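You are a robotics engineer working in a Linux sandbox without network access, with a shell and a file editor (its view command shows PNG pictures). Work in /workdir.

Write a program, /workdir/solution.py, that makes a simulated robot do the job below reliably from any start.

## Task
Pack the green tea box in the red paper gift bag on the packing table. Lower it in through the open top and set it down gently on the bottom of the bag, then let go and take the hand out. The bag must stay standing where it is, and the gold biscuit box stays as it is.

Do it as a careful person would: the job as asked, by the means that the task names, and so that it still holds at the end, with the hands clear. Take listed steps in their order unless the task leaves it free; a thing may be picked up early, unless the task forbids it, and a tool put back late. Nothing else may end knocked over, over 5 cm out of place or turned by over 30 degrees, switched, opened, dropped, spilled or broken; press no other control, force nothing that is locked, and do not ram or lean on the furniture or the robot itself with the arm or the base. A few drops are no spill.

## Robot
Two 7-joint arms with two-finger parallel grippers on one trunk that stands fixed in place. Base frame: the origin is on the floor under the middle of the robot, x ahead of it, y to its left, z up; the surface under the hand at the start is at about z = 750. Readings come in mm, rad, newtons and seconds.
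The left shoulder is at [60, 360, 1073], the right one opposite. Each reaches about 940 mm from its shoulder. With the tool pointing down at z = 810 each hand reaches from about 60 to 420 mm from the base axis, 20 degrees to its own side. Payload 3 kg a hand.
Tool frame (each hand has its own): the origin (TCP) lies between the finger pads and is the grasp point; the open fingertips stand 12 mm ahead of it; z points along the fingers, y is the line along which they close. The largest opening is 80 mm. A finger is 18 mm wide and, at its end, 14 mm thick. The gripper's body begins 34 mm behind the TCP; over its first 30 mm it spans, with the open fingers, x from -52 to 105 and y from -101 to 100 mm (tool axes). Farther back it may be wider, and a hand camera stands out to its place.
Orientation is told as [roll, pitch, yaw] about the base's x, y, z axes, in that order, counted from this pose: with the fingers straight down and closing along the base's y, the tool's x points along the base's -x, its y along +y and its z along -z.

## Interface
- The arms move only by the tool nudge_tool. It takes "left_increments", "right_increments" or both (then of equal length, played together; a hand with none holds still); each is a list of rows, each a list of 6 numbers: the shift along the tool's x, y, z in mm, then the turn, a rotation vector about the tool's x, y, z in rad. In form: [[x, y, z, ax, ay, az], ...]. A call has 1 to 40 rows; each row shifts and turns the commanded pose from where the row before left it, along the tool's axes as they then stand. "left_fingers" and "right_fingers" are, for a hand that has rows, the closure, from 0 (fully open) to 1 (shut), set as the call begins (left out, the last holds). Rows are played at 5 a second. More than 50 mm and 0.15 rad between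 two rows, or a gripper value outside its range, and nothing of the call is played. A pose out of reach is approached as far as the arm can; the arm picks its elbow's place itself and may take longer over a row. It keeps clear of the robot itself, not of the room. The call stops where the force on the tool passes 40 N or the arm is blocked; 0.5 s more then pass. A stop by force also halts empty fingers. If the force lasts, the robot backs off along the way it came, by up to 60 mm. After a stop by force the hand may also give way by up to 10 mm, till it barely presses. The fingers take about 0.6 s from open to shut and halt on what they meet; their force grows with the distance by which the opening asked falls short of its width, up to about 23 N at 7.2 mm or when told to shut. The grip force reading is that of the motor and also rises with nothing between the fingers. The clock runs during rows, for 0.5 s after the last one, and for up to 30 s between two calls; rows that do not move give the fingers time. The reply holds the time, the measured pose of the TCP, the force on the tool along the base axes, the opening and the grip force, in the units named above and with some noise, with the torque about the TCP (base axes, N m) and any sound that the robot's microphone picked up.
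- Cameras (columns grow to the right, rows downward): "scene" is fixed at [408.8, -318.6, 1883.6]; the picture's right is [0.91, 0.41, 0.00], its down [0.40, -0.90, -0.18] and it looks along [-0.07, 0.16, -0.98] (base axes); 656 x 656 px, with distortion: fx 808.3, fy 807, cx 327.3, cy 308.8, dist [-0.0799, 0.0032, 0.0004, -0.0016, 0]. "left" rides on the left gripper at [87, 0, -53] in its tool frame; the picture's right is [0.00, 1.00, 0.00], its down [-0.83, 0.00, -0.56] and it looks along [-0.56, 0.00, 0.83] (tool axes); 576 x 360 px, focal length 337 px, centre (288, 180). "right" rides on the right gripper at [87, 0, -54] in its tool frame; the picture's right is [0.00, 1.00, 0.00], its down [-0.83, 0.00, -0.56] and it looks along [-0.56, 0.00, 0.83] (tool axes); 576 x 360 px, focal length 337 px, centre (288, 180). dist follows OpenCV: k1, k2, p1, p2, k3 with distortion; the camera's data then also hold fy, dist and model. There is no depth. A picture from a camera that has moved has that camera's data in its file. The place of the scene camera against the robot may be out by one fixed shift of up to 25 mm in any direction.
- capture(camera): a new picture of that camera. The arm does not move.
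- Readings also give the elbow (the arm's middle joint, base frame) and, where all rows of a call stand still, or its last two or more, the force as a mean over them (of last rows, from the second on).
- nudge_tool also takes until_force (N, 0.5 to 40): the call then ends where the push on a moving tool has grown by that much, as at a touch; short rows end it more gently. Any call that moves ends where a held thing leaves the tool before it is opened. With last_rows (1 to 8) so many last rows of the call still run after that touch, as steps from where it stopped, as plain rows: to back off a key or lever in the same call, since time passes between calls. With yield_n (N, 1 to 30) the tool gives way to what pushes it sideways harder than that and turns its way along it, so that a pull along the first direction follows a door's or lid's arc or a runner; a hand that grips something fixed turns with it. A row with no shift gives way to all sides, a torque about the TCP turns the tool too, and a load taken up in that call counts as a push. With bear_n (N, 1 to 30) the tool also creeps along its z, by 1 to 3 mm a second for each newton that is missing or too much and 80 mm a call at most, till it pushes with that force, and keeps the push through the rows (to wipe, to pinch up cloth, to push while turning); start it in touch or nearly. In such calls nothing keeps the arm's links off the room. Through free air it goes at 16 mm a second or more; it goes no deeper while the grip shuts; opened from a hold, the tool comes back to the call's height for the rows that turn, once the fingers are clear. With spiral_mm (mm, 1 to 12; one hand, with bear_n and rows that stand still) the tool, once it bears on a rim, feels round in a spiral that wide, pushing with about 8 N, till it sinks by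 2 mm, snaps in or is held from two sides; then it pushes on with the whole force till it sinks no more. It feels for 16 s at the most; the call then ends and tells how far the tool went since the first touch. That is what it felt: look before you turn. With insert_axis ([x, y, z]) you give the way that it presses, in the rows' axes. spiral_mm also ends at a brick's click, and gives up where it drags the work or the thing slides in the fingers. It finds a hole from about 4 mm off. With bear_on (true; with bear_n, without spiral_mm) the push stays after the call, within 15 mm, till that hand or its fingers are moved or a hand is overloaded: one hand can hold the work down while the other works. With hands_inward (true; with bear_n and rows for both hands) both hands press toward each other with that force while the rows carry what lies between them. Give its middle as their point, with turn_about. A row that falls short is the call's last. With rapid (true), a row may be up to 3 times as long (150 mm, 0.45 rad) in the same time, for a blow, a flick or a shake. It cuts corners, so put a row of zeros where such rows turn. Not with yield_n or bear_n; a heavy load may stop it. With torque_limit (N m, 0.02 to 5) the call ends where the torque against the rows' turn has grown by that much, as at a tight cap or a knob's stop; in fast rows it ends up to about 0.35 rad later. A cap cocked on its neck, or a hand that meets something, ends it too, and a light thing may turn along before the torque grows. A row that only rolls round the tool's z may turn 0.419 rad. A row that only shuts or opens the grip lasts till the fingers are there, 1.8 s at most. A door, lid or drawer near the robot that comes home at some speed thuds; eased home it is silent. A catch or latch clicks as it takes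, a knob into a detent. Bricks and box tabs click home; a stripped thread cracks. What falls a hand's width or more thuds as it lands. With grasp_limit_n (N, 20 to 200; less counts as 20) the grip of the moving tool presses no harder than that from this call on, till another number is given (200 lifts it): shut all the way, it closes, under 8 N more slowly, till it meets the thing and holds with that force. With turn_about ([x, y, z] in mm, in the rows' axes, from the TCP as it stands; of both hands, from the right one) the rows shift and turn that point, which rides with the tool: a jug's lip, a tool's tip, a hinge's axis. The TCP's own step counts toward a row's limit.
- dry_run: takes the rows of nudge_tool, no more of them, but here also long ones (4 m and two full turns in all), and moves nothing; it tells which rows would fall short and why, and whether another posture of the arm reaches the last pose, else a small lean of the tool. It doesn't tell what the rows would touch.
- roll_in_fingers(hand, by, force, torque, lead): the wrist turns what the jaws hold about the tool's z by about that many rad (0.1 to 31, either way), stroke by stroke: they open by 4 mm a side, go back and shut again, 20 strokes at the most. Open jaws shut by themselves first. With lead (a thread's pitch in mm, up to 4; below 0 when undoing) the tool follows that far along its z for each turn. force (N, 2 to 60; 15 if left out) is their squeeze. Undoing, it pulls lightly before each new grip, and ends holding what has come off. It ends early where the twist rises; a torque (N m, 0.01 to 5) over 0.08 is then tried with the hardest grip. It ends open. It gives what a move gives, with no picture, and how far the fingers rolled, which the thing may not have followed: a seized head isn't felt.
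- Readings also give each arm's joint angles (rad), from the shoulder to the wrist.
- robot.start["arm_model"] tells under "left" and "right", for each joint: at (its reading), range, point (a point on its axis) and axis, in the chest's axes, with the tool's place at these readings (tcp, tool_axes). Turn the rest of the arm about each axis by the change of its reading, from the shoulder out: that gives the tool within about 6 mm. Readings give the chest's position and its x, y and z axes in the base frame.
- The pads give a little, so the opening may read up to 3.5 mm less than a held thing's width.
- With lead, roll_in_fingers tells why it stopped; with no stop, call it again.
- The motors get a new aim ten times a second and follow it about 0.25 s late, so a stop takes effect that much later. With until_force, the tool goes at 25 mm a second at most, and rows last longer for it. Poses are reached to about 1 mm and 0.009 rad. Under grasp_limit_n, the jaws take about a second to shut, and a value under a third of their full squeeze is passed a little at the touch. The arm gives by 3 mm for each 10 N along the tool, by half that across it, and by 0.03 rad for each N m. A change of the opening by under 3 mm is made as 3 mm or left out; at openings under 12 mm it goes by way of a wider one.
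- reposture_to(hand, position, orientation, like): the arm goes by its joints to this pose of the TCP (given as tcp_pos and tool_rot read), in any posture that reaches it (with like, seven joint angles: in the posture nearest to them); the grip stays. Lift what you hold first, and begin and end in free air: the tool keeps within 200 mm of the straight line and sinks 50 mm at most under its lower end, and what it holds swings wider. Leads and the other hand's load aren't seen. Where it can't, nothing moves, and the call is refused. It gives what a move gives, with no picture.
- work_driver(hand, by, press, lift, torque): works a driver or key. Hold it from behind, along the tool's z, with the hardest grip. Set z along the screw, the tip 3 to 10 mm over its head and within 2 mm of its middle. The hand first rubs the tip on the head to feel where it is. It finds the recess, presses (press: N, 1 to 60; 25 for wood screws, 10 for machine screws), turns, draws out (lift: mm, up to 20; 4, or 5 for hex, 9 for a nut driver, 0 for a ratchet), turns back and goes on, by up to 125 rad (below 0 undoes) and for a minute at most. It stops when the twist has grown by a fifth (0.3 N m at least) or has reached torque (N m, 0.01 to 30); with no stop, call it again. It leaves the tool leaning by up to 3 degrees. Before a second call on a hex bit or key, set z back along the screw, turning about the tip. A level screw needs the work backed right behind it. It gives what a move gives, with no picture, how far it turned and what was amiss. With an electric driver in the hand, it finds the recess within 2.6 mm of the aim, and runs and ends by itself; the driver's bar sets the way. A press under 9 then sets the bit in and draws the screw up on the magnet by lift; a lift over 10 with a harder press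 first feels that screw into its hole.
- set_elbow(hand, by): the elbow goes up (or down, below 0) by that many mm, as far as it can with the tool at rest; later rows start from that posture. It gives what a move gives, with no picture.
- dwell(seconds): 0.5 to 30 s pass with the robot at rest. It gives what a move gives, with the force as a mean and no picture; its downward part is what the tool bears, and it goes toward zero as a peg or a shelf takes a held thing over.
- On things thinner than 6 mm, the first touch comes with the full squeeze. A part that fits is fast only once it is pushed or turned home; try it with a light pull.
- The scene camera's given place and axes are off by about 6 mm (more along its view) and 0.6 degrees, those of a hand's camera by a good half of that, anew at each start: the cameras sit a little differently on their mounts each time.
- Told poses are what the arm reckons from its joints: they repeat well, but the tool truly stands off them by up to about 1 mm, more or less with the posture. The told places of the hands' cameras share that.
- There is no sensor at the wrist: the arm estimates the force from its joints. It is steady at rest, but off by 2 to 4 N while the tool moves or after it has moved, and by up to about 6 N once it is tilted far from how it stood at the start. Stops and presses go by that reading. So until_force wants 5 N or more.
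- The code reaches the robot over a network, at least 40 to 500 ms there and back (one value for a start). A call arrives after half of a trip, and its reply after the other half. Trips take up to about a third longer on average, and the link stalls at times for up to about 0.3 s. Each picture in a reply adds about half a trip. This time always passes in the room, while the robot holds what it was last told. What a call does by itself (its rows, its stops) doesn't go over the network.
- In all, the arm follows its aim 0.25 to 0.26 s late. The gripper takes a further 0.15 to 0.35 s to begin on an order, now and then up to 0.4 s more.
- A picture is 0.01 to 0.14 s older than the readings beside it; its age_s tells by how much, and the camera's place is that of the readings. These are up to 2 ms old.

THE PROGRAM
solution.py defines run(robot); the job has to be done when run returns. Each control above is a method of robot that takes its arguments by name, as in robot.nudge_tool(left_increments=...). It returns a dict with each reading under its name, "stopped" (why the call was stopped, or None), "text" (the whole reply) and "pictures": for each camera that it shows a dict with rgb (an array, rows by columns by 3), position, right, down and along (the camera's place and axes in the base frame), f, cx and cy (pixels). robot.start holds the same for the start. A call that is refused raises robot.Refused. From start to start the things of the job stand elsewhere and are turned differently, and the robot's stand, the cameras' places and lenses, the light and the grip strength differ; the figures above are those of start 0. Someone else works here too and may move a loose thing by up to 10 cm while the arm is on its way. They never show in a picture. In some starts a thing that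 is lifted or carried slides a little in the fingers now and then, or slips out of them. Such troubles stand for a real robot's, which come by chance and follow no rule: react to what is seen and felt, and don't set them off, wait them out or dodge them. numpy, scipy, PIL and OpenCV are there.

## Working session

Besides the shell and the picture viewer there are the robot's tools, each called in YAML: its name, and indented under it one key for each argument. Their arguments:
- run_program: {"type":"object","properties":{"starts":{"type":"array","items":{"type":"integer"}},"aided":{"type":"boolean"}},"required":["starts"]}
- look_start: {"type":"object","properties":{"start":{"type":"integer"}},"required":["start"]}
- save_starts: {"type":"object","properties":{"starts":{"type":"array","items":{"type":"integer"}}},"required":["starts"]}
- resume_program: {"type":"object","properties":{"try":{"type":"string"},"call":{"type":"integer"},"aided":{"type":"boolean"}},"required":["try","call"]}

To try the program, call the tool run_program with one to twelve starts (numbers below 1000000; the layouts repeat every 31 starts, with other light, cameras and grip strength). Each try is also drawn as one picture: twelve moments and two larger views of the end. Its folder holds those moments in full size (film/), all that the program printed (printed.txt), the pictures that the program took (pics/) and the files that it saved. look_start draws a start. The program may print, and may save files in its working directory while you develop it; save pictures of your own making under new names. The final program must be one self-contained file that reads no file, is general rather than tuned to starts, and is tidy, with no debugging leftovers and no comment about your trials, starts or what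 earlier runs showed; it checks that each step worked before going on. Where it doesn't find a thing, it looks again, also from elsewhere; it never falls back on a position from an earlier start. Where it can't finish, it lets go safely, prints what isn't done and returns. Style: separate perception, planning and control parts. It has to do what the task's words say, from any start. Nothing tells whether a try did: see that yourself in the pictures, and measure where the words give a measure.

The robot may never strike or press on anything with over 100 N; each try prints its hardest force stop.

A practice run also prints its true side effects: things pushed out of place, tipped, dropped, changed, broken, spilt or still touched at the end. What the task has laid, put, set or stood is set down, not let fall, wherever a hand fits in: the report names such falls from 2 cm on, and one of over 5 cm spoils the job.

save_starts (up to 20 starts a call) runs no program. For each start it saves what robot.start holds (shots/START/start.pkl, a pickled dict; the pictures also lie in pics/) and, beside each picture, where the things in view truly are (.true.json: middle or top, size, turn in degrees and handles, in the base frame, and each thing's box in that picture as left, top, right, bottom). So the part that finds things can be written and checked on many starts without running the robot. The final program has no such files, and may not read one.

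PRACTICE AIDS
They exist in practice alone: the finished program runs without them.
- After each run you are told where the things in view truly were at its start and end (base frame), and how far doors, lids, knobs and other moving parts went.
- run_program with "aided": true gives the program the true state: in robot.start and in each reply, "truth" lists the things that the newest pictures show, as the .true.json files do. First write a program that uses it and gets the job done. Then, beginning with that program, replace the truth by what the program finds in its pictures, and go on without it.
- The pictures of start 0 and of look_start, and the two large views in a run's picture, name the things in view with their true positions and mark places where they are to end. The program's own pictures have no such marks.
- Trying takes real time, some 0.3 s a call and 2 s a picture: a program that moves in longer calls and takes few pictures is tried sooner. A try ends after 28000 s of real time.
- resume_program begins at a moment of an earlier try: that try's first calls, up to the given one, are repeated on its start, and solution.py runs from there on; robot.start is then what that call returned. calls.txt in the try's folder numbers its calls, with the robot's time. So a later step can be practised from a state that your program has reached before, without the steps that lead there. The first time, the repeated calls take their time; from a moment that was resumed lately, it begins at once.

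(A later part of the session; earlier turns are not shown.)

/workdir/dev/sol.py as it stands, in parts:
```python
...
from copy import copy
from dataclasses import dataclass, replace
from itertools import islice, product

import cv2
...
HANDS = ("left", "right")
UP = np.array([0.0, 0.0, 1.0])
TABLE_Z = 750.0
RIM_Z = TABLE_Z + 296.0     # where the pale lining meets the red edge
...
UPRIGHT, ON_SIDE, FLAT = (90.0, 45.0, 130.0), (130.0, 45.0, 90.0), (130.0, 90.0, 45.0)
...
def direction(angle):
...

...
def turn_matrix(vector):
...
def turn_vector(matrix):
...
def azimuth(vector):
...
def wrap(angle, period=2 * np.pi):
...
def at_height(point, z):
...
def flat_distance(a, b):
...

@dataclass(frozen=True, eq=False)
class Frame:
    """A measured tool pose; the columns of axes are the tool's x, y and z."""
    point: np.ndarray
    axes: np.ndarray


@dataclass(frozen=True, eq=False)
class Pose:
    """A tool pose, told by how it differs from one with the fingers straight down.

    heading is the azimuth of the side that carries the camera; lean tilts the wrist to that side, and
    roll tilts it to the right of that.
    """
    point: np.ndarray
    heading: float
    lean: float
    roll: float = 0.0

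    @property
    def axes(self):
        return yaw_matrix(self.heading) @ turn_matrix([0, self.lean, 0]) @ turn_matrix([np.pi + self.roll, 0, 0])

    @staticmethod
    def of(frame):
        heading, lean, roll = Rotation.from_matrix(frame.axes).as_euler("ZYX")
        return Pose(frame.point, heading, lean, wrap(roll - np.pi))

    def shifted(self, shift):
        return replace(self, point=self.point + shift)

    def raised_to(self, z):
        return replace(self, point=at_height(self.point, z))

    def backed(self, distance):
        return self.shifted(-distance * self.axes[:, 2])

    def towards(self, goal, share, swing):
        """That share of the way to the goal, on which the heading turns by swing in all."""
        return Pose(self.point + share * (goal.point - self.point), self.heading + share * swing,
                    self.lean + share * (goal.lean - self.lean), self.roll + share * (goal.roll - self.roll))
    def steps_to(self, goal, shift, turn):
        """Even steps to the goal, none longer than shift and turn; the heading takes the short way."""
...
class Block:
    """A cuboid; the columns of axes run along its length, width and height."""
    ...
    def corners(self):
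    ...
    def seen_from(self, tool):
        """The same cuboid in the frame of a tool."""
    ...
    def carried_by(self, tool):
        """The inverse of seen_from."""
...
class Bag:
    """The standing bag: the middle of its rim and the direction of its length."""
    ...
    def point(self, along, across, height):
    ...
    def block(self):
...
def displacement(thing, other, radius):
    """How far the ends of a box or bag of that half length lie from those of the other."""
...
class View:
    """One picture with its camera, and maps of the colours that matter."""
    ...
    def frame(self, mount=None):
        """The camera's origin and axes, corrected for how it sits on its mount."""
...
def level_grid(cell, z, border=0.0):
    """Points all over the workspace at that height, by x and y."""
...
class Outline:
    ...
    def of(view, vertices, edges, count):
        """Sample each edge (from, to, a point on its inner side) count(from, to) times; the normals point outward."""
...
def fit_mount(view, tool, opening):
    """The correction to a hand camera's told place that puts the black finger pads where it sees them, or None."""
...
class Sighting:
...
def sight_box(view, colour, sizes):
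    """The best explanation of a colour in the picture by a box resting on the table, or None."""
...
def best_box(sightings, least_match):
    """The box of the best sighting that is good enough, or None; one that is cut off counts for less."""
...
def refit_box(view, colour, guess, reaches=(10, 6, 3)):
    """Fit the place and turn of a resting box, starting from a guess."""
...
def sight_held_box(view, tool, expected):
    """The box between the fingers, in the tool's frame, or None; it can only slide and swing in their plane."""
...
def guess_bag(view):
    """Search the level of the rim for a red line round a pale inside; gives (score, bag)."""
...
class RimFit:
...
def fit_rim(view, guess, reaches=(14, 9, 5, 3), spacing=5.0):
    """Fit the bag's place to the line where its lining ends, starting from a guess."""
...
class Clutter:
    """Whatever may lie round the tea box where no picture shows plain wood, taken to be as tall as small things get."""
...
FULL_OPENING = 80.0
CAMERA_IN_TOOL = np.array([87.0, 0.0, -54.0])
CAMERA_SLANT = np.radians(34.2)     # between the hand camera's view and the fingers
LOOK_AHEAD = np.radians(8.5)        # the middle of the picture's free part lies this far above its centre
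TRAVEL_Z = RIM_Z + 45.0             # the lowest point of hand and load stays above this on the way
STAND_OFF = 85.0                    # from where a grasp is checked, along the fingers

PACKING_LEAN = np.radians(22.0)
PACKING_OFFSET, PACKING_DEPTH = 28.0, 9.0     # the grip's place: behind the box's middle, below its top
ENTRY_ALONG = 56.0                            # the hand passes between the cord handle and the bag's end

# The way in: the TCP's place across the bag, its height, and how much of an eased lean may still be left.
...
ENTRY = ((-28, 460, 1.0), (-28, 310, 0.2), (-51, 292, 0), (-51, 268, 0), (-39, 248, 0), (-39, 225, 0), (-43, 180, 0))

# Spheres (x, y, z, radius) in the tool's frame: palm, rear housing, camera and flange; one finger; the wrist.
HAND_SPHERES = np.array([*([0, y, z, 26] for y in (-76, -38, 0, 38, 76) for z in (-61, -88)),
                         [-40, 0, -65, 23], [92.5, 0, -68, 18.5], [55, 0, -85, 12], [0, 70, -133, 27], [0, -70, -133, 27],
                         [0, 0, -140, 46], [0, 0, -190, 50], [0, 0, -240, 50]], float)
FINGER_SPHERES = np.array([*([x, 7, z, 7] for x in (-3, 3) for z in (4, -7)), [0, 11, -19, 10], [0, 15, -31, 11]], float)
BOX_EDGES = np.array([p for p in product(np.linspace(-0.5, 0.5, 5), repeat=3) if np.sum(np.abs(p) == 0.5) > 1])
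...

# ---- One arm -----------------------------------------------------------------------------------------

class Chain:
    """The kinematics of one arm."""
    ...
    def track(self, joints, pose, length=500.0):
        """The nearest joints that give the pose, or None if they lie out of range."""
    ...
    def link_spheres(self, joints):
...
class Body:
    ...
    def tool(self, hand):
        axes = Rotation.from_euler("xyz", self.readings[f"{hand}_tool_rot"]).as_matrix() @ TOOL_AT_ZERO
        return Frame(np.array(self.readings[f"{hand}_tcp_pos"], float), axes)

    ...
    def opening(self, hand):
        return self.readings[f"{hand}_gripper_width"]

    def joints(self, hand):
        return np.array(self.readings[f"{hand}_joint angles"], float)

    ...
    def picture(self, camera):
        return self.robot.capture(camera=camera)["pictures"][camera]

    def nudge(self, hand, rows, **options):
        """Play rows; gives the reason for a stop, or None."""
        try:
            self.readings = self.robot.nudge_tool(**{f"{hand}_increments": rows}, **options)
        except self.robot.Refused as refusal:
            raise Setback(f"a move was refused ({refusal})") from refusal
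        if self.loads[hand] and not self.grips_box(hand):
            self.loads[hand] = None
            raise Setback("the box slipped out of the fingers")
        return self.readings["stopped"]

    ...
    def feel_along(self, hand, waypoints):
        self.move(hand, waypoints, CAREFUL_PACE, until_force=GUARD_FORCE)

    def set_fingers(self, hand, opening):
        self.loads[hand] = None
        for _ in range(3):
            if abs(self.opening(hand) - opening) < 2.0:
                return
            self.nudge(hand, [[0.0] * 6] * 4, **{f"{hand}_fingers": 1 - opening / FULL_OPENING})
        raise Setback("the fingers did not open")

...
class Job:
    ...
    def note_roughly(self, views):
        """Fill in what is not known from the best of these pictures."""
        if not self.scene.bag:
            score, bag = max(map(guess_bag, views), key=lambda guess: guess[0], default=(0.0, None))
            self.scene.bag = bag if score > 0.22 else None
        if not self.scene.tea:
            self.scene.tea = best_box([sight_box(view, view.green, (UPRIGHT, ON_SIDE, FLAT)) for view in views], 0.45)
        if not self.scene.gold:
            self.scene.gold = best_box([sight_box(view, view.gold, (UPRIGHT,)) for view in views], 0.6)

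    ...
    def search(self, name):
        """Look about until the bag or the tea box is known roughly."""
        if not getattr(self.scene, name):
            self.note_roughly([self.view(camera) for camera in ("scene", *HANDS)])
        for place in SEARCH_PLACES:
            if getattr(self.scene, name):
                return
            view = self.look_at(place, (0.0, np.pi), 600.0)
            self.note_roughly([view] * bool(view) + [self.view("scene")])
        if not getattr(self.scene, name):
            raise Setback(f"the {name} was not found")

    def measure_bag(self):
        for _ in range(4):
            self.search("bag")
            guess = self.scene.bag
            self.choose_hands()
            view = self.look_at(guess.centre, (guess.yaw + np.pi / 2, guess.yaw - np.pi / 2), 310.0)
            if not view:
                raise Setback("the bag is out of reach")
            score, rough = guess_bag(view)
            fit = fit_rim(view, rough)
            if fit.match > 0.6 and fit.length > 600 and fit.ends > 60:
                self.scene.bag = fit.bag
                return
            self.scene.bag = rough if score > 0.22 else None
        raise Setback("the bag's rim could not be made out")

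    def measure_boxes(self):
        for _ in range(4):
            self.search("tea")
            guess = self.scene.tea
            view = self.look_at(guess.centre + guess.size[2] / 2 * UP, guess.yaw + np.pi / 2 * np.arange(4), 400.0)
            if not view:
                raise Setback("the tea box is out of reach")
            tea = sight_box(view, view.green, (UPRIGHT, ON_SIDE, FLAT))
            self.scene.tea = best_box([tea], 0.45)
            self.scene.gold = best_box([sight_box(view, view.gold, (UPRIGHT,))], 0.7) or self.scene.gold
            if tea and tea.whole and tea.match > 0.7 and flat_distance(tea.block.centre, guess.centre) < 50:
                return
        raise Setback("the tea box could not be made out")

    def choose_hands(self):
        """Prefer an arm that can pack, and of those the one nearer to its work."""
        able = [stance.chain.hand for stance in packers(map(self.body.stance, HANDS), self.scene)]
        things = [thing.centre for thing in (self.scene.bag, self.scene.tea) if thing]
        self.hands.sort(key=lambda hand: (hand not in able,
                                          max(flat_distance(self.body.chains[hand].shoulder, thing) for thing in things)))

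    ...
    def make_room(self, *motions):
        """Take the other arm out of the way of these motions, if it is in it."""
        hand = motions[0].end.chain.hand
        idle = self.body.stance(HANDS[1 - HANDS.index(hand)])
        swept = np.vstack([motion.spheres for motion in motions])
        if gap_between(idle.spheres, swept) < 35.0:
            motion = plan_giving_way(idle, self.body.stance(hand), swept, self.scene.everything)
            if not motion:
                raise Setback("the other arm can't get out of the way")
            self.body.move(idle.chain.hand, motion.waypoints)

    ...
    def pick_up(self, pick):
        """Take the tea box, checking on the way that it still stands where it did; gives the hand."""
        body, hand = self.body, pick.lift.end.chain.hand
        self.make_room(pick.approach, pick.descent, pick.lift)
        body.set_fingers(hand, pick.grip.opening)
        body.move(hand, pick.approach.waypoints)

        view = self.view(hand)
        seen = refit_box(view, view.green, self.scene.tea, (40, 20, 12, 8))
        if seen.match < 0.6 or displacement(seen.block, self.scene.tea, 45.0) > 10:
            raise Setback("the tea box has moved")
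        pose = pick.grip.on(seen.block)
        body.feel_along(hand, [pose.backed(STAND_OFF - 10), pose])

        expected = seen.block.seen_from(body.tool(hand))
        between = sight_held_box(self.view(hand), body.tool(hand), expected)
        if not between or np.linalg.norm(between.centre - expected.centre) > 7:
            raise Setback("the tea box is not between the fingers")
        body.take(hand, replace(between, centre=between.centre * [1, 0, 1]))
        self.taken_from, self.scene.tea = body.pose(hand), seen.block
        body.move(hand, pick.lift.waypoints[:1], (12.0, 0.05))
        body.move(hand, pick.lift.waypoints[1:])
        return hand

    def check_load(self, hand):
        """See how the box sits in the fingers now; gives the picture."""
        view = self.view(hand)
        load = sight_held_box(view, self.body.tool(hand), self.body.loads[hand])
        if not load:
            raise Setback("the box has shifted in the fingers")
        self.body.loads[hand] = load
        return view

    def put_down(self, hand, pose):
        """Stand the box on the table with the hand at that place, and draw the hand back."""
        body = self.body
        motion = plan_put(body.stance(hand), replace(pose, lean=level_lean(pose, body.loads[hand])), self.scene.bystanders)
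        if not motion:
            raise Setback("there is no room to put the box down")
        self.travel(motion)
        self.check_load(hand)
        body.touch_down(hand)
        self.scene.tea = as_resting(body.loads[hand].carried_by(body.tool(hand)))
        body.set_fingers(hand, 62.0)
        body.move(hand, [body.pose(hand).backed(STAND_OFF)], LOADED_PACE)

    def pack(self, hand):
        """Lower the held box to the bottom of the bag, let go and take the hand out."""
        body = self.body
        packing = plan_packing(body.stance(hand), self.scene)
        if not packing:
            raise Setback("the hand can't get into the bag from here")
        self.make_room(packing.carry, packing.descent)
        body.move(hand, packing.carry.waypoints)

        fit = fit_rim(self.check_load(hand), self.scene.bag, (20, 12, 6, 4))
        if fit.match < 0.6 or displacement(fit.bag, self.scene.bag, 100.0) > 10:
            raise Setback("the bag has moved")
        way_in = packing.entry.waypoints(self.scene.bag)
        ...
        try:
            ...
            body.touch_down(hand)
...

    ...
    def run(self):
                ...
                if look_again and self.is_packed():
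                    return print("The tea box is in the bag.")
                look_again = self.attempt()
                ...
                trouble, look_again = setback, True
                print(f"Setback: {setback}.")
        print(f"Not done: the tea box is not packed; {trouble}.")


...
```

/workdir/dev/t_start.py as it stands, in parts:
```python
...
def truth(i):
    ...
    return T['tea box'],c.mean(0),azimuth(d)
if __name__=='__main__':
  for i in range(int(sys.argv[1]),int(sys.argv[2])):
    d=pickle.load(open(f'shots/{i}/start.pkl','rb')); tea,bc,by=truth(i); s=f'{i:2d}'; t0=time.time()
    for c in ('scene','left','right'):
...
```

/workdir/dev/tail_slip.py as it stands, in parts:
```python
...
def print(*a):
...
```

View /workdir/runs/012_start2/film.png

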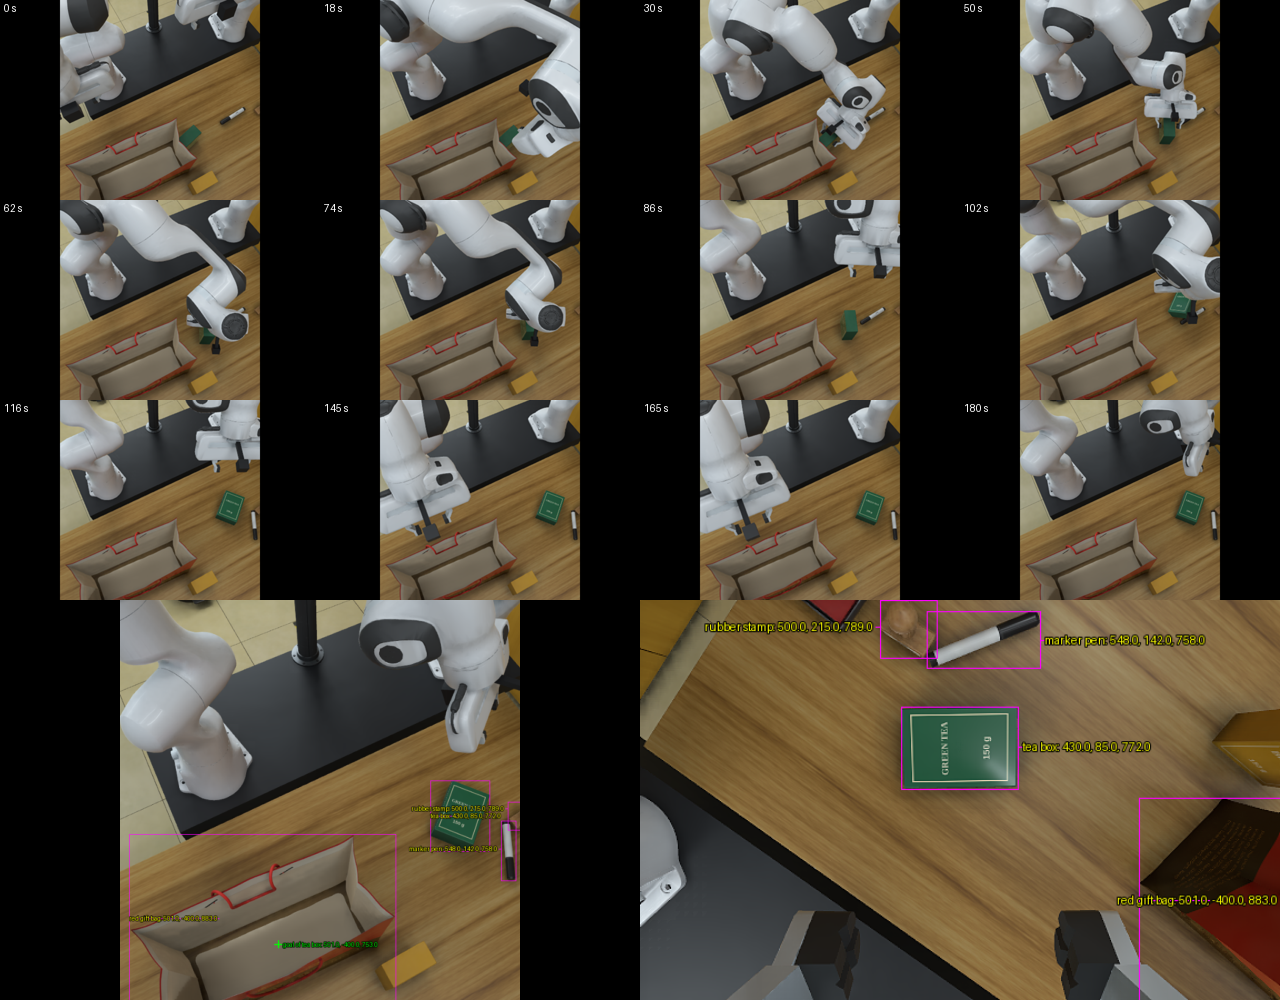

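```bash
cd /workdir && mkdir -p dev/src_v2 && cp src/* dev/src_v2/ && python3 - <<'E'
import re
p='src/0_head.py'; s=open(p).read()
s=s.replace("from dataclasses import dataclass, replace\n","from dataclasses import dataclass, replace\nfrom functools import cached_property\n")
open(p,'w').write(s)

p='src/2_planning.py'; s=open(p).read()
head=s[:s.index("@dataclass\nclass Scene:")]
chain=s[s.index("# ---- One arm"):s.index("@dataclass(frozen=True, eq=False)\nclass Stance:")]
head=head.replace('''TRAVEL_Z = RIM_Z + 45.0             # the lowest point of hand and load stays above this on the way
STAND_OFF = 85.0                    # from where a grasp is checked, along the fingers
''','''TRAVEL_Z = RIM_Z + 45.0             # the lowest point of hand and load stays above this on the way
FLOORS = (TABLE_Z + 20.0, TABLE_Z + 150.0, TRAVEL_Z)    # a load goes no higher than it has to
STAND_OFF = 85.0                    # from where a grasp is checked, along the fingers
RELEASE_OPENING = 56.0
AMPLE = 12.0                        # the room left to things that are not to be touched
MARGINS = ((AMPLE, 6.0), (1.0,), (-8.0,))               # less will do where things stand too close for more
''')
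head=head.replace('''
# Spheres (x, y, z, radius)''','''
# Tipping a flat box up: one fingertip hooks behind it while the other presses on its top. Each row holds the
# box's turn, the hook's shift outward and upward from its circle round the front edge, and the hand's roll.
HOOK = np.array([0.0, -40.0, 12.0])
HOOK_BEARING, HOOK_RADIUS, PIVOT_AHEAD = np.radians(19.8), 95.7, 50.0
TIPPING = ((0, -13, 5, -9), (0, 0, 5, -9), (0, 0, -8.5, -9), (0, 0, -8.5, -9), (12, 0, -8.5, 3), (24, 0, -8, 15),
           (36, 0, -5, 27), (48, 0, -1, 35), (60, 0, 0, 36), (72, 0, 2, 36), (86, 0, 6, 36))
DRAG_PRESS = 7.0                    # the arm gives by this much when the fingertips bear with about 20 N

# Spheres (x, y, z, radius)''')
body='''@dataclass
class Scene:
    bag: Bag = None
    tea: Block = None
    gold: Block = None
    clutter: Clutter = None

    @property
    def bystanders(self):
        """What no part of the robot may touch while it handles the tea box."""
        return [thing for thing in (self.bag and self.bag.block, self.gold, self.clutter) if thing]

    @property
    def everything(self):
        return self.bystanders + [self.tea] * bool(self.tea)


def as_spheres(points):
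    return np.column_stack([points, np.zeros(len(points))])


def edge_spheres(box):
    return as_spheres(box.centre + (BOX_EDGES * box.size) @ box.axes.T)


def hand_spheres(pose, opening):
    finger = FINGER_SPHERES + [0, opening / 2, 0, 0]
    spheres = np.vstack([HAND_SPHERES, finger, finger * [1, -1, 1, 1]])
    return np.column_stack([pose.point + spheres[:, :3] @ pose.axes.T, spheres[:, 3]])


def lowest(spheres):
    return np.min(spheres[:, 2] - spheres[:, 3])


def gap_to(spheres, obstacles):
    return min((np.min(obstacle.distance(spheres[:, :3]) - spheres[:, 3]) for obstacle in obstacles), default=np.inf)


def gap_between(spheres, others):
    return np.min(cdist(spheres[:, :3], others[:, :3]) - spheres[:, 3:] - others[:, 3])


def first_of(plans):
    return next(filter(None, plans), None)


'''+chain+'''@dataclass(frozen=True, eq=False)
class Stance:
    """An arm's state: where it is, how far its fingers are open and what they hold, in the tool's frame."""
    chain: Chain
    pose: Pose
    joints: np.ndarray
    opening: float = FULL_OPENING
    load: Block = None

    def tool_spheres(self, pose):
        """Hand and load, were the hand in that pose."""
        hand = hand_spheres(pose, self.opening)
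        return np.vstack([hand, edge_spheres(self.load.carried_by(pose))]) if self.load else hand

    @cached_property
    def spheres(self):
        return np.vstack([self.tool_spheres(self.pose), self.chain.link_spheres(self.joints)])

    def above(self, pose, floor=TRAVEL_Z):
        """That pose, raised as far as hand and load need to be above the floor."""
        return pose.shifted(max(floor - lowest(self.tool_spheres(pose)), 0) * UP)


@dataclass
class Motion:
    start: Stance
    waypoints: list
    stances: list     # close together along the way

    @property
    def hand(self):
        return self.start.chain.hand

    @property
    def end(self):
        return self.stances[-1]

    @property
    def spheres(self):
        return np.vstack([stance.spheres for stance in self.stances])

    def keeps_clear(self, obstacles, margin):
        """Whether it stays that far from each obstacle, or draws away from one that it begins nearer to."""
        for obstacle in obstacles:
            at_start = gap_to(self.start.spheres, [obstacle]) - 1.0
            for stance in self.stances:
                gone = flat_distance(stance.pose.point, self.start.pose.point)
                if gap_to(stance.spheres, [obstacle]) < min(margin, at_start + 0.1 * gone):
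                    return False
        return lowest(self.spheres) > TABLE_Z - 10.0


def follow(stance, waypoints):
    """The motion along the waypoints, or None if the arm can't make it."""
    stances = [stance]
    for waypoint in waypoints:
        for pose in stances[-1].pose.steps_to(waypoint, 25.0 if stance.load else 50.0, 0.25):
            joints = stance.chain.track(stances[-1].joints, pose)
            if joints is None:
                return None
            stances.append(replace(stance, pose=pose, joints=joints))
    return Motion(stance, list(waypoints), stances[1:])


# ---- Free motions ------------------------------------------------------------------------------------

def plan_travel(stance, goal, obstacles, margin=AMPLE, floor=TRAVEL_Z):
    """Up to the floor, over and down to the goal, turning whichever way round the wrist allows."""
    start, end = stance.above(stance.pose, floor), stance.above(goal, floor)
    short = wrap(end.heading - start.heading)
    inward = at_height(stance.chain.shoulder - (start.point + end.point) / 2, 0)
    swings = [short] + [short - np.copysign(2 * np.pi, short)] * (floor >= TRAVEL_Z)
    for detour, swing in product((0.0, 0.2, -0.3), swings):
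        over = [start.towards(end, share, swing).shifted(np.sin(np.pi * share) * detour * inward) for share in np.linspace(0, 1, 7)]
        motion = follow(stance, [stance.above(pose, floor) for pose in over] + [goal])
        if motion and motion.keeps_clear(obstacles, margin):
            return motion
    return None


def plan_lift(stance, obstacles):
    """Take hand and load up over the bag's height, drifting away from whatever stands close."""
    def drifting(drift):
        clear = stance.pose.shifted(drift + 60 * UP)
        return [clear, stance.above(clear)]

    def crowding(drift):
        way = [stance.pose] + drifting(drift)
        gaps = [gap_to(stance.tool_spheres(pose), obstacles) for a, b in zip(way, way[1:]) for pose in a.steps_to(b, 25.0, 1.0)]
        return np.sum(np.maximum(25.0 - np.array(gaps), 0) ** 2) + np.linalg.norm(drift)

    drifts = [np.zeros(3)] + [25.0 * direction(stance.pose.heading + k * np.pi / 4) for k in range(8)]
    return first_of(follow(stance, drifting(drift)) for drift in sorted(drifts, key=crowding)[:3])


def look_pose(target, heading, distance, slant):
    """The pose whose camera sees the target from that distance, and that far from straight above on its own side."""
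    pose = Pose(target + distance * (np.cos(slant) * UP + np.sin(slant) * direction(heading)),
                heading, slant - CAMERA_SLANT + LOOK_AHEAD)
    return pose.shifted(-pose.axes @ CAMERA_IN_TOOL)


def plan_look(stances, target, headings, distance, obstacles):
    """A motion to see the target from as nearly above as an arm can; the first arm is preferred."""
    for slants, stance in product(((0, -12, 12), (-24, 24, -36, 36)), stances):
        near_first = sorted(headings, key=lambda heading: abs(wrap(heading - stance.pose.heading)))
        for slant, heading in product(np.radians(slants), near_first):
            motion = plan_travel(stance, stance.above(look_pose(target, heading, distance, slant), TRAVEL_Z + 30), obstacles)
            if motion:
                return motion
    return None


def plan_giving_way(idle, busy, swept, obstacles, margin=50.0):
    """The shortest motion that takes the idle arm out of the space that the busy one is going to sweep."""
    shoulder = idle.chain.shoulder
    bearing = azimuth(idle.pose.point - shoulder)
    swings = idle.chain.outward * np.radians(np.arange(0, 130, 10))
    poses = [Pose(at_height(shoulder, RIM_Z + 280) + radius * direction(bearing + swing), idle.pose.heading + swing, 0.0)
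             for swing, radius in product(swings, (330.0, 400.0, 470.0))]
    for pose in sorted(poses, key=lambda pose: np.linalg.norm(pose.point - idle.pose.point)):
        if gap_between(idle.tool_spheres(pose), swept) < margin + 30:
            continue
        motion = plan_travel(idle, pose, obstacles)
        if (motion and gap_between(motion.end.spheres, swept) > margin
                and gap_between(motion.spheres, busy.spheres) > min(margin, gap_between(idle.spheres, busy.spheres)) - 10):
            return motion
    return None


# ---- Picking up and putting down ---------------------------------------------------------------------

@dataclass(frozen=True, eq=False)
class Grip:
    """How the fingers take a resting box across its width."""
    heading: float      # about the box's length, one way or the other
    lean: float
    offset: float       # of the TCP from the box's middle, away from the camera
    depth: float        # of the TCP below the box's top
    opening: float

    def on(self, box):
        heading = self.heading + wrap(box.yaw - self.heading, np.pi)
        top = box.centre + box.size[2] / 2 * UP
        return Pose(top - self.offset * direction(heading) - self.depth * UP, heading, self.lean)


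@dataclass
class Pick:
    grip: Grip
    approach: Motion
    descent: Motion
    loaded: Stance


def hand_sweep(pose, opening):
    """The space that the open hand needs between a pose and its stand-off."""
    return np.vstack([hand_spheres(pose.backed(back), opening) for back in np.linspace(0, STAND_OFF, 7)])


def hand_fits(grip, scene, margin):
    spheres = hand_sweep(grip.on(scene.tea), grip.opening)
    return gap_to(spheres, scene.bystanders) > margin and gap_to(spheres, [scene.tea]) > 2.0


def plan_pick(stance, grip, scene, margin):
    if not hand_fits(grip, scene, margin):
        return None
    pose = grip.on(scene.tea)
    approach = plan_travel(replace(stance, opening=grip.opening), pose.backed(STAND_OFF), scene.everything, margin)
    descent = approach and follow(approach.end, [pose])
    if not descent or not descent.keeps_clear(scene.bystanders, margin):
        return None
    return Pick(grip, approach, descent, replace(descent.end, opening=scene.tea.size[1], load=scene.tea.seen_from(pose)))


def resting_pose(pose, load):
    """That pose at the height at which the load touches the table."""
    return pose.shifted((TABLE_Z - load.carried_by(pose).corners[:, 2].min()) * UP)


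def level_lean(pose, load):
    """The lean nearest to the pose's at which the load stands level."""
    height_axis = load.carried_by(pose).axes[:, 2]
    return pose.lean - wrap(np.arctan2(height_axis @ direction(pose.heading), height_axis[2]), np.pi / 2)


def as_resting(box):
    """A level box with its sides named as it rests."""
    upward = int(np.argmax(np.abs(box.axes[2])))
    length, width = sorted(set(range(3)) - {upward}, key=lambda axis: -box.size[axis])
    return Block.resting(box.centre, azimuth(box.axes[:, length]), tuple(box.size[axis] for axis in (length, width, upward)))


def has_room_to_put(pose, load, obstacles, margin):
    resting = resting_pose(pose, load)
    return gap_to(np.vstack([hand_sweep(resting, RELEASE_OPENING), edge_spheres(load.carried_by(resting))]), obstacles) > margin


def plan_put(stance, pose, obstacles, margin, floor):
    """Carry the load to just above where it rests with the hand in that pose."""
    if not has_room_to_put(pose, stance.load, obstacles, margin):
        return None
    resting = resting_pose(pose, stance.load)
    motion = plan_travel(stance, resting.shifted(15 * UP), obstacles, margin, floor)
    return motion if motion and follow(motion.end, [resting, resting.backed(STAND_OFF)]) else None


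# ---- Into the bag ------------------------------------------------------------------------------------

@dataclass(frozen=True, eq=False)
class Entry:
    """One of the ways into the bag."""
    side: int           # towards which end
    twist: float        # turns the camera towards the bag's middle
    ease: float         # less lean above the bag, where the arm reaches less far

    def waypoints(self, bag, lean=PACKING_LEAN):
        heading = bag.yaw + np.pi / 2 + self.side * self.twist
        return [Pose(bag.point(self.side * ENTRY_ALONG, across - 60 * np.sin(self.ease * share), height),
                     heading, lean - self.ease * share) for across, height, share in ENTRY]


@dataclass
class Packing:
    entry: Entry
    carry: Motion
    descent: Motion
    rim_gap: float      # between wrist and rim when the box stands on the bottom


def plan_packing(stance, scene):
    """Carry the held box over the bag and lower it to the bottom, by the way that leaves the wrist most room."""
    rim = as_spheres(scene.bag.rim_points + 4 * UP)
    for ease, twist in product(np.radians([0, 10, 20]), np.radians([5, 13])):
        packings = []
        for entry in (Entry(side, twist, ease) for side in (1, -1)):
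            waypoints = entry.waypoints(scene.bag)
            carry = plan_travel(stance, waypoints[0], scene.bystanders)
            descent = carry and follow(carry.end, waypoints[1:] + [resting_pose(waypoints[-1], stance.load)])
            if descent:
                packings.append(Packing(entry, carry, descent, gap_between(stance.chain.link_spheres(descent.end.joints), rim)))
        best = max(packings, key=lambda packing: packing.rim_gap, default=None)
        if best and best.rim_gap > -4.0:
            return best
    return None


def packing_grips(box):
    return [Grip(box.yaw + flip, PACKING_LEAN, PACKING_OFFSET, PACKING_DEPTH, opening)
            for opening, flip in product((70.0, 54.0), (0.0, np.pi))]


def packers(stances, scene):
    """The arms that could lower the box into the bag."""
    box = Block.resting(np.zeros(2), 0.0, UPRIGHT)
    load = box.seen_from(packing_grips(box)[0].on(box))
    return [stance for stance in stances if plan_packing(replace(stance, opening=UPRIGHT[1], load=load), scene)]


# ---- The next step -----------------------------------------------------------------------------------

@dataclass
class Pack:
    """Take the upright box into the bag."""
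    pick: Pick
    lift: Motion


@dataclass
class Move:
    """Take the box and put it down with the hand in that pose."""
    pick: Pick
    pose: Pose


@dataclass
class Push:
    """Work on the flat box, which is too wide to grip, with the fingertips."""
    approach: Motion
    stroke: Motion


def shifting_grips(box):
    """Grips for taking the box elsewhere as it is, the plainest first, each with the lean at which it is let go."""
    holds = sorted(product((0, -20, 20, -35, 35, -50), (0, 18, -18, 35, -35)), key=lambda hold: abs(hold[0]) + abs(hold[1]))
    return [(Grip(box.yaw + flip, np.radians(lean), offset, depth, opening), np.radians(lean))
            for (opening, depth), (lean, offset), flip in product(((70.0, 14.0), (54.0, 9.0)), holds, (0.0, np.pi))]


def standing_grips(box):
    """Grips near one end of a box on its side, each with the lean at which the box then stands upright."""
    return [(Grip(box.yaw + flip, np.radians(lean), -np.sign(lean) * 45.0, 22.0, opening), np.radians(lean - np.sign(lean) * 90))
            for opening, lean, flip in product((70.0, 56.0), (-45, -55, -35, 35), (0.0, np.pi))]


def tipping_way(box, outward, side):
    pivot = at_height(box.centre, TABLE_Z) + PIVOT_AHEAD * direction(outward)
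    way = []
    for turn, ahead, higher, roll in TIPPING:
        bearing = HOOK_BEARING + np.radians(turn)
        hook = pivot + (ahead - HOOK_RADIUS * np.cos(bearing)) * direction(outward) + (higher + HOOK_RADIUS * np.sin(bearing)) * UP
        pose = Pose(hook, outward + side * np.pi / 2, 0.0, side * np.radians(roll))
        way.append(pose.shifted(-pose.axes @ (HOOK * [1, side, 1])))
    return way


class StepPlanner:
    """Finds the step that takes the tea box on: from flat to its side, from there upright, from there into the bag.

    Where there is no room or no reach for that, the box is first shifted to a place that has both.
    """

    def __init__(self, stances, packing_stances):
        self.stances, self.packing_stances = stances, packing_stances

    def next_step(self, scene):
        advance, shift = {UPRIGHT: (self.packing, self.shifting), ON_SIDE: (self.standing_up, self.shifting),
                          FLAT: (self.tipping, self.dragging)}[scene.tea.size]
        return first_of(plan(scene, margin) for margins in MARGINS for plan in (advance, shift) for margin in margins)

    def is_ready(self, scene):
        """Whether the box could be taken on from there with room to spare."""
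        if scene.tea.size == ON_SIDE:
            return any(self.picks(standing_grips(scene.tea), scene, AMPLE + 5))
        return bool((self.packing if scene.tea.size == UPRIGHT else self.tipping)(scene, AMPLE + 5))

    def free_places(self, scene, size):
        """Places on the bare table for a box of that size within easy reach of a packing arm; near and roomy ones first."""
        places = level_grid(30.0, TABLE_Z).reshape(-1, 3)
        reach = cdist(places[:, :2], [stance.chain.shoulder[:2] for stance in self.packing_stances])
        room = np.min([thing.distance(places) for thing in scene.bystanders], axis=0) - np.hypot(*size[:2]) / 2
        cost = np.linalg.norm(places - scene.tea.centre, axis=1) + 3 * np.maximum(60.0 - room, 0)
        usable = np.any((reach > 330) & (reach < 690), axis=1) & (room > 5.0)
        return places[usable][np.argsort(cost[usable])][:60]

    def packing(self, scene, margin):
        for stance in self.packing_stances:
            grips = sorted(packing_grips(scene.tea), key=lambda grip: (-grip.opening, abs(wrap(grip.heading - stance.pose.heading))))
            for grip in grips:
                pick = plan_pick(stance, grip, scene, margin)
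                lift = pick and plan_lift(pick.loaded, scene.bystanders)
                if lift and plan_packing(lift.end, scene):
                    return Pack(pick, lift)
        return None

    def picks(self, grips, scene, margin):
        """The first few picks by each arm with those grips, each with its lean for letting go."""
        for stance in self.stances:
            picks = ((plan_pick(stance, grip, scene, margin), lean) for grip, lean in grips)
            yield from islice((pair for pair in picks if pair[0]), 3)

    def endings(self, loaded, lean, scene):
        """Poses at which the held box can be let go, each with the scene that it leaves."""
        size = as_resting(loaded.load.carried_by(replace(loaded.pose, lean=lean))).size
        next_grips = {UPRIGHT: packing_grips, ON_SIDE: lambda box: [grip for grip, _ in standing_grips(box)]}[size]
        for place, swing in product(self.free_places(scene, size), np.radians([0, 45, -45, 90, -90])):
            pose = Pose(np.zeros(3), loaded.pose.heading + swing, lean)
            pose = pose.shifted(place - at_height(loaded.load.carried_by(pose).centre, 0))
            after = replace(scene, tea=Block.resting(place, pose.heading, size))
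            if (has_room_to_put(pose, loaded.load, scene.bystanders, AMPLE)
                    and any(hand_fits(grip, after, AMPLE + 5) for grip in next_grips(after.tea))):
                yield pose, after

    def moving(self, grips, scene, margin):
        for pick, lean in self.picks(grips, scene, margin):
            endings = list(islice(self.endings(pick.loaded, lean, scene), 30))
            for floor, (pose, after) in product(FLOORS, endings):
                if plan_put(pick.loaded, pose, scene.bystanders, AMPLE, floor) and self.is_ready(after):
                    return Move(pick, pose)
        return None

    def shifting(self, scene, margin):
        return self.moving(shifting_grips(scene.tea), scene, margin)

    def standing_up(self, scene, margin):
        return self.moving(standing_grips(scene.tea), scene, margin)

    def pushing(self, way, opening, scene, margin):
        if gap_to(np.vstack([hand_spheres(pose, opening) for pose in way]), scene.bystanders) < margin:
            return None
        for stance in self.stances:
            approach = plan_travel(replace(stance, opening=opening), way[0].shifted(STAND_OFF * UP), scene.everything, margin)
            stroke = approach and follow(approach.end, way + [way[-1].shifted(STAND_OFF * UP)])
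            if stroke and stroke.keeps_clear(scene.bystanders, margin):
                return Push(approach, stroke)
        return None

    def tipping(self, scene, margin):
        def room_to_land(outward):
            landed = Block.resting(scene.tea.centre + (PIVOT_AHEAD + 30) * direction(outward), scene.tea.yaw, ON_SIDE)
            return gap_to(edge_spheres(landed), scene.bystanders)

        outwards = sorted(scene.tea.yaw + np.array([0.5, -0.5]) * np.pi, key=room_to_land, reverse=True)
        return first_of(self.pushing(tipping_way(scene.tea, outward, side), FULL_OPENING, scene, margin)
                        for outward, side in product(outwards, (1, -1)) if room_to_land(outward) > max(margin, 0))

    def dragging(self, scene, margin):
        box = scene.tea
        needed = min(margin, gap_to(edge_spheres(box), scene.bystanders) - 1.0)
        for place in self.free_places(scene, FLAT):
            path = [Block.resting(point, box.yaw, FLAT) for point in np.linspace(box.centre, place, 12)]
            if (gap_to(np.vstack([edge_spheres(block) for block in path]), scene.bystanders) < needed
                    or not self.is_ready(replace(scene, tea=path[-1]))):
                continue
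            for heading in box.yaw + np.pi / 2 * np.arange(4):
                touching = Pose(at_height(box.centre, TABLE_Z + FLAT[2] + HOOK[2]), heading, 0.0)
                pressing = touching.shifted(-DRAG_PRESS * UP)
                way = [touching.shifted(5 * UP), pressing, pressing.shifted(path[-1].centre - box.centre)]
                push = self.pushing(way, RELEASE_OPENING, scene, margin)
                if push:
                    return push
        return None


'''
open(p,'w').write(head+body)
E
cat > src/3_control.py <<'E'
# ======================================================================================================
# Control
# ======================================================================================================

ROWS_PER_CALL = 40
TOOL_AT_ZERO = np.diag([-1.0, 1.0, -1.0])
GUARD_FORCE, TOUCH_FORCE = 10.0, 6.0

# The longest shift and turn of one row.
EMPTY_PACE, LOADED_PACE, GENTLE_PACE = (40.0, 0.13), (25.0, 0.08), (12.0, 0.06)
PUSH_PACE, CAREFUL_PACE, TOUCH_PACE = (5.0, 0.06), (5.0, 0.03), (1.5, 0.03)


class Setback(Exception):
    """A step did not turn out as it should."""


class Slip(Setback):
    def __init__(self, place):
        super().__init__("the box slipped out of the fingers")
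        self.place = place


class Body:
    """Moves the arms and keeps their readings."""

    def __init__(self, robot):
        self.robot, self.readings = robot, robot.start
        chest = Frame(np.array(robot.start["chest position"], float), np.array(robot.start["chest axes"], float).T)
        self.chains = {hand: Chain(hand, robot.start["arm_model"][hand], chest, self.joints(hand), self.tool(hand))
                       for hand in HANDS}
        self.loads = dict.fromkeys(HANDS)

    def tool(self, hand):
        axes = Rotation.from_euler("xyz", self.readings[f"{hand}_tool_rot"]).as_matrix() @ TOOL_AT_ZERO
        return Frame(np.array(self.readings[f"{hand}_tcp_pos"], float), axes)

    def pose(self, hand):
        return Pose.of(self.tool(hand))

    def opening(self, hand):
        return self.readings[f"{hand}_gripper_width"]

    def joints(self, hand):
        return np.array(self.readings[f"{hand}_joint angles"], float)

    def stance(self, hand):
        return Stance(self.chains[hand], self.pose(hand), self.joints(hand), self.opening(hand), self.loads[hand])

    def grips_box(self, hand):
        return abs(self.opening(hand) - UPRIGHT[1]) < 6.0

    def picture(self, camera):
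        return self.robot.capture(camera=camera)["pictures"][camera]

    def nudge(self, hand, rows, **options):
        """Play rows; gives the reason for a stop, or None."""
        try:
            self.readings = self.robot.nudge_tool(**{f"{hand}_increments": rows}, **options)
        except self.robot.Refused as refusal:
            raise Setback(f"a move was refused ({refusal})") from refusal
        for holder in HANDS:
            if self.loads[holder] and not self.grips_box(holder):
                self.loads[holder] = None
                raise Slip(self.tool(holder).point)
        return self.readings["stopped"]

    def play(self, hand, waypoints, pace, **options):
        """Go along the waypoints; gives why the hand did not get to their end, or None."""
        poses = [self.pose(hand)]
        for waypoint in waypoints:
            poses += poses[-1].steps_to(waypoint, *pace)
        for first in range(0, len(poses) - 1, ROWS_PER_CALL):
            part = poses[first:first + ROWS_PER_CALL + 1]
            rows = [[*map(float, (b.point - a.point) @ a.axes), *map(float, turn_vector(a.axes.T @ b.axes))]
                    for a, b in zip(part, part[1:])]
            stopped = self.nudge(hand, rows, **options)
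            if stopped:
                return stopped
            tool = self.tool(hand)
            if np.linalg.norm(tool.point - part[-1].point) > 10 or np.linalg.norm(turn_vector(tool.axes.T @ part[-1].axes)) > 0.05:
                return "the arm fell short"
        return None

    def move(self, hand, waypoints, pace=None, **options):
        stopped = self.play(hand, waypoints, pace or (LOADED_PACE if self.loads[hand] else EMPTY_PACE), **options)
        if stopped:
            raise Setback(f"a move of the {hand} hand ended early ({stopped})")

    def feel_along(self, hand, waypoints):
        self.move(hand, waypoints, CAREFUL_PACE, until_force=GUARD_FORCE)

    def back_off(self, hand, distance):
        self.move(hand, [self.pose(hand).backed(distance)], LOADED_PACE)

    def set_fingers(self, hand, opening):
        self.loads[hand] = None
        for _ in range(3):
            if abs(self.opening(hand) - opening) < 2.0:
                return
            self.nudge(hand, [[0.0] * 6] * 4, **{f"{hand}_fingers": 1 - opening / FULL_OPENING})
        raise Setback("the fingers did not open")

    def take(self, hand, load):
        self.nudge(hand, [[0.0] * 6] * 5, **{f"{hand}_fingers": 1.0})
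        if not self.grips_box(hand):
            raise Setback("the fingers did not close on the box")
        self.loads[hand] = load

    def touch_down(self, hand, slack):
        """Lower the load until it stands at the table's height; it may have slid down in the fingers by slack."""
        resting, height = resting_pose(self.pose(hand), self.loads[hand]), np.inf
        for _ in range(4):
            stopped = self.play(hand, [resting.shifted(-6 * UP)], TOUCH_PACE, until_force=TOUCH_FORCE)
            before, height = height, self.tool(hand).point[2] - resting.point[2]
            if height < 3.0 or (height < slack and before - height < 2.0):
                return
        raise Setback(f"the box did not come to stand ({stopped})")


E
cat > src/4_job.py <<'E'
# ======================================================================================================
# The job
# ======================================================================================================

MOST_STEPS, MOST_SETBACKS = 12, 7
SEARCH_PLACES = [np.array([x, y, TABLE_Z]) for x in (500.0, 800.0) for y in (0.0, 350.0, -350.0, 650.0)]
ALL_ROUND = np.pi / 2 * np.arange(4)


class Job:
    def __init__(self, robot):
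        self.body, self.scene = Body(robot), Scene()
        self.mounts = dict.fromkeys(("scene", *HANDS), np.zeros(6))
        self.uncalibrated = set(HANDS)
        self.hands = list(HANDS)        # in the order of preference
        self.table_views = []           # by the free hands since the last setback
        self.taken_from = None
        self.note_roughly([self.view(camera, picture) for camera, picture in robot.start["pictures"].items()])

    # ---- Looking ----

    def view(self, camera, picture=None):
        view = View(picture or self.body.picture(camera), camera in HANDS, self.mounts[camera])
        if camera in self.uncalibrated and self.body.opening(camera) > FULL_OPENING - 2:
            mount = fit_mount(view.mounted(np.zeros(6)), self.body.tool(camera), self.body.opening(camera))
            if mount is not None:
                self.mounts[camera] = view.mount = mount
                self.uncalibrated.remove(camera)
        if camera in HANDS and not self.body.loads[camera]:
            self.table_views.append(view)
        return view

    def note_roughly(self, views):
        """Fill in what is not known from the best of these pictures."""
        if not self.scene.bag:
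            score, bag = max(map(guess_bag, views), key=lambda guess: guess[0])
            self.scene.bag = bag if score > 0.22 else None
        if not self.scene.tea:
            self.scene.tea = best_box([sight_box(view, view.green, (UPRIGHT, ON_SIDE, FLAT)) for view in views], 0.45)
        if not self.scene.gold:
            self.scene.gold = best_box([sight_box(view, view.gold, (UPRIGHT,)) for view in views], 0.6)

    def look_at(self, target, headings, distance):
        """A picture from above, by a free hand if one gets there; None if neither does."""
        stances = [self.body.stance(hand) for hand in sorted(self.hands, key=lambda hand: bool(self.body.loads[hand]))]
        motion = plan_look(stances, target, headings, distance, self.scene.everything)
        if not motion:
            return None
        self.travel(motion)
        return self.view(motion.hand)

    def search(self, name):
        """Look about until the bag or the tea box is known roughly."""
        if not getattr(self.scene, name):
            self.note_roughly([self.view(camera) for camera in ("scene", *HANDS)])
        for place in SEARCH_PLACES:
            if getattr(self.scene, name):
                return
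            view = self.look_at(place, (0.0, np.pi), 600.0)
            self.note_roughly([view] * bool(view) + [self.view("scene")])
        if not getattr(self.scene, name):
            raise Setback(f"the {name} was not found")

    def measure_bag(self):
        """Fit the bag's rim in a picture from above; gives that picture."""
        for distance in (310.0, 310.0, 340.0, 280.0):
            self.search("bag")
            guess = self.scene.bag
            self.choose_hands()
            view = self.look_at(guess.centre, guess.yaw + ALL_ROUND[1::2], distance)
            if not view:
                continue
            score, rough = guess_bag(view)
            fit = fit_rim(view, rough)
            if fit.match > 0.6 and fit.length > 600 and fit.ends > 60:
                self.scene.bag = fit.bag
                return view
            self.scene.bag = rough if score > 0.22 else None
        raise Setback("the bag's rim could not be made out")

    def measure_tea(self):
        """Fit the tea box in a picture from above; gives that picture."""
        for distance in (400.0, 400.0, 450.0, 370.0):
            self.search("tea")
            guess = self.scene.tea
            view = self.look_at(guess.centre + guess.size[2] / 2 * UP, guess.yaw + ALL_ROUND, distance)
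            if not view:
                continue
            seen = sight_box(view, view.green, (UPRIGHT, ON_SIDE, FLAT))
            self.scene.tea = best_box([seen], 0.45)
            if seen and seen.whole and seen.match > 0.7 and flat_distance(seen.block.centre, guess.centre) < 50:
                return view
        raise Setback("the tea box could not be made out")

    def measure_gold(self, view):
        """Fit the gold box in that picture, or in one of its own if it stands near the tea box and is not seen well."""
        def fits_in(view):
            seen = view and sight_box(view, view.gold, (UPRIGHT,))
            if seen and seen.match > 0.7 and (seen.whole or not self.scene.gold):
                self.scene.gold = seen.block
                return seen.whole
            return False

        if not fits_in(view) and self.scene.gold and flat_distance(self.scene.gold.centre, self.scene.tea.centre) < 250:
            fits_in(self.look_at(self.scene.gold.centre + UPRIGHT[2] / 2 * UP, self.scene.gold.yaw + ALL_ROUND, 400.0))

    def choose_hands(self):
        """Prefer an arm that can pack, and of those the one nearer to its work."""
        able = [stance.chain.hand for stance in packers(map(self.body.stance, HANDS), self.scene)]
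        things = [thing.centre for thing in (self.scene.bag, self.scene.tea) if thing]
        self.hands.sort(key=lambda hand: (hand not in able,
                                          max(flat_distance(self.body.chains[hand].shoulder, thing) for thing in things)))

    def sees_box_in_bag(self):
        view = self.measure_bag()
        seen = sight_box(view, view.green, (UPRIGHT, ON_SIDE, FLAT))
        return bool(seen) and self.scene.bag.block.distance(seen.block.centre) < 0

    def check_load(self, hand):
        """See how the box sits in the fingers now; gives the picture."""
        view = self.view(hand)
        load = sight_held_box(view, self.body.tool(hand), self.body.loads[hand])
        if load:
            self.body.loads[hand] = load
        return view, bool(load)

    # ---- Moving ----

    def make_room(self, *motions):
        """Take the other arm out of the way of these motions, if it is in it."""
        hand = motions[0].hand
        idle = self.body.stance(HANDS[1 - HANDS.index(hand)])
        swept = np.vstack([motion.spheres for motion in motions])
        if gap_between(idle.spheres, swept) < 35.0:
            motion = plan_giving_way(idle, self.body.stance(hand), swept, self.scene.everything)
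            if not motion:
                raise Setback("the other arm can't get out of the way")
            self.body.move(motion.hand, motion.waypoints)

    def travel(self, motion, pace=None):
        self.make_room(motion)
        self.body.move(motion.hand, motion.waypoints, pace)

    def come_close(self, approach, *then):
        """Bring the open hand over the tea box and see that it is still where it was; gives the box."""
        self.make_room(approach, *then)
        self.body.set_fingers(approach.hand, approach.start.opening)
        self.body.move(approach.hand, approach.waypoints)
        view = self.view(approach.hand)
        seen = refit_box(view, view.green, self.scene.tea, (40, 20, 12, 8))
        if seen.match < 0.6 or displacement(seen.block, self.scene.tea, 45.0) > 10:
            raise Setback("the tea box has moved")
        return seen.block

    def pick_up(self, pick, *then):
        """Close the fingers on the tea box; gives the hand."""
        body, hand = self.body, pick.approach.hand
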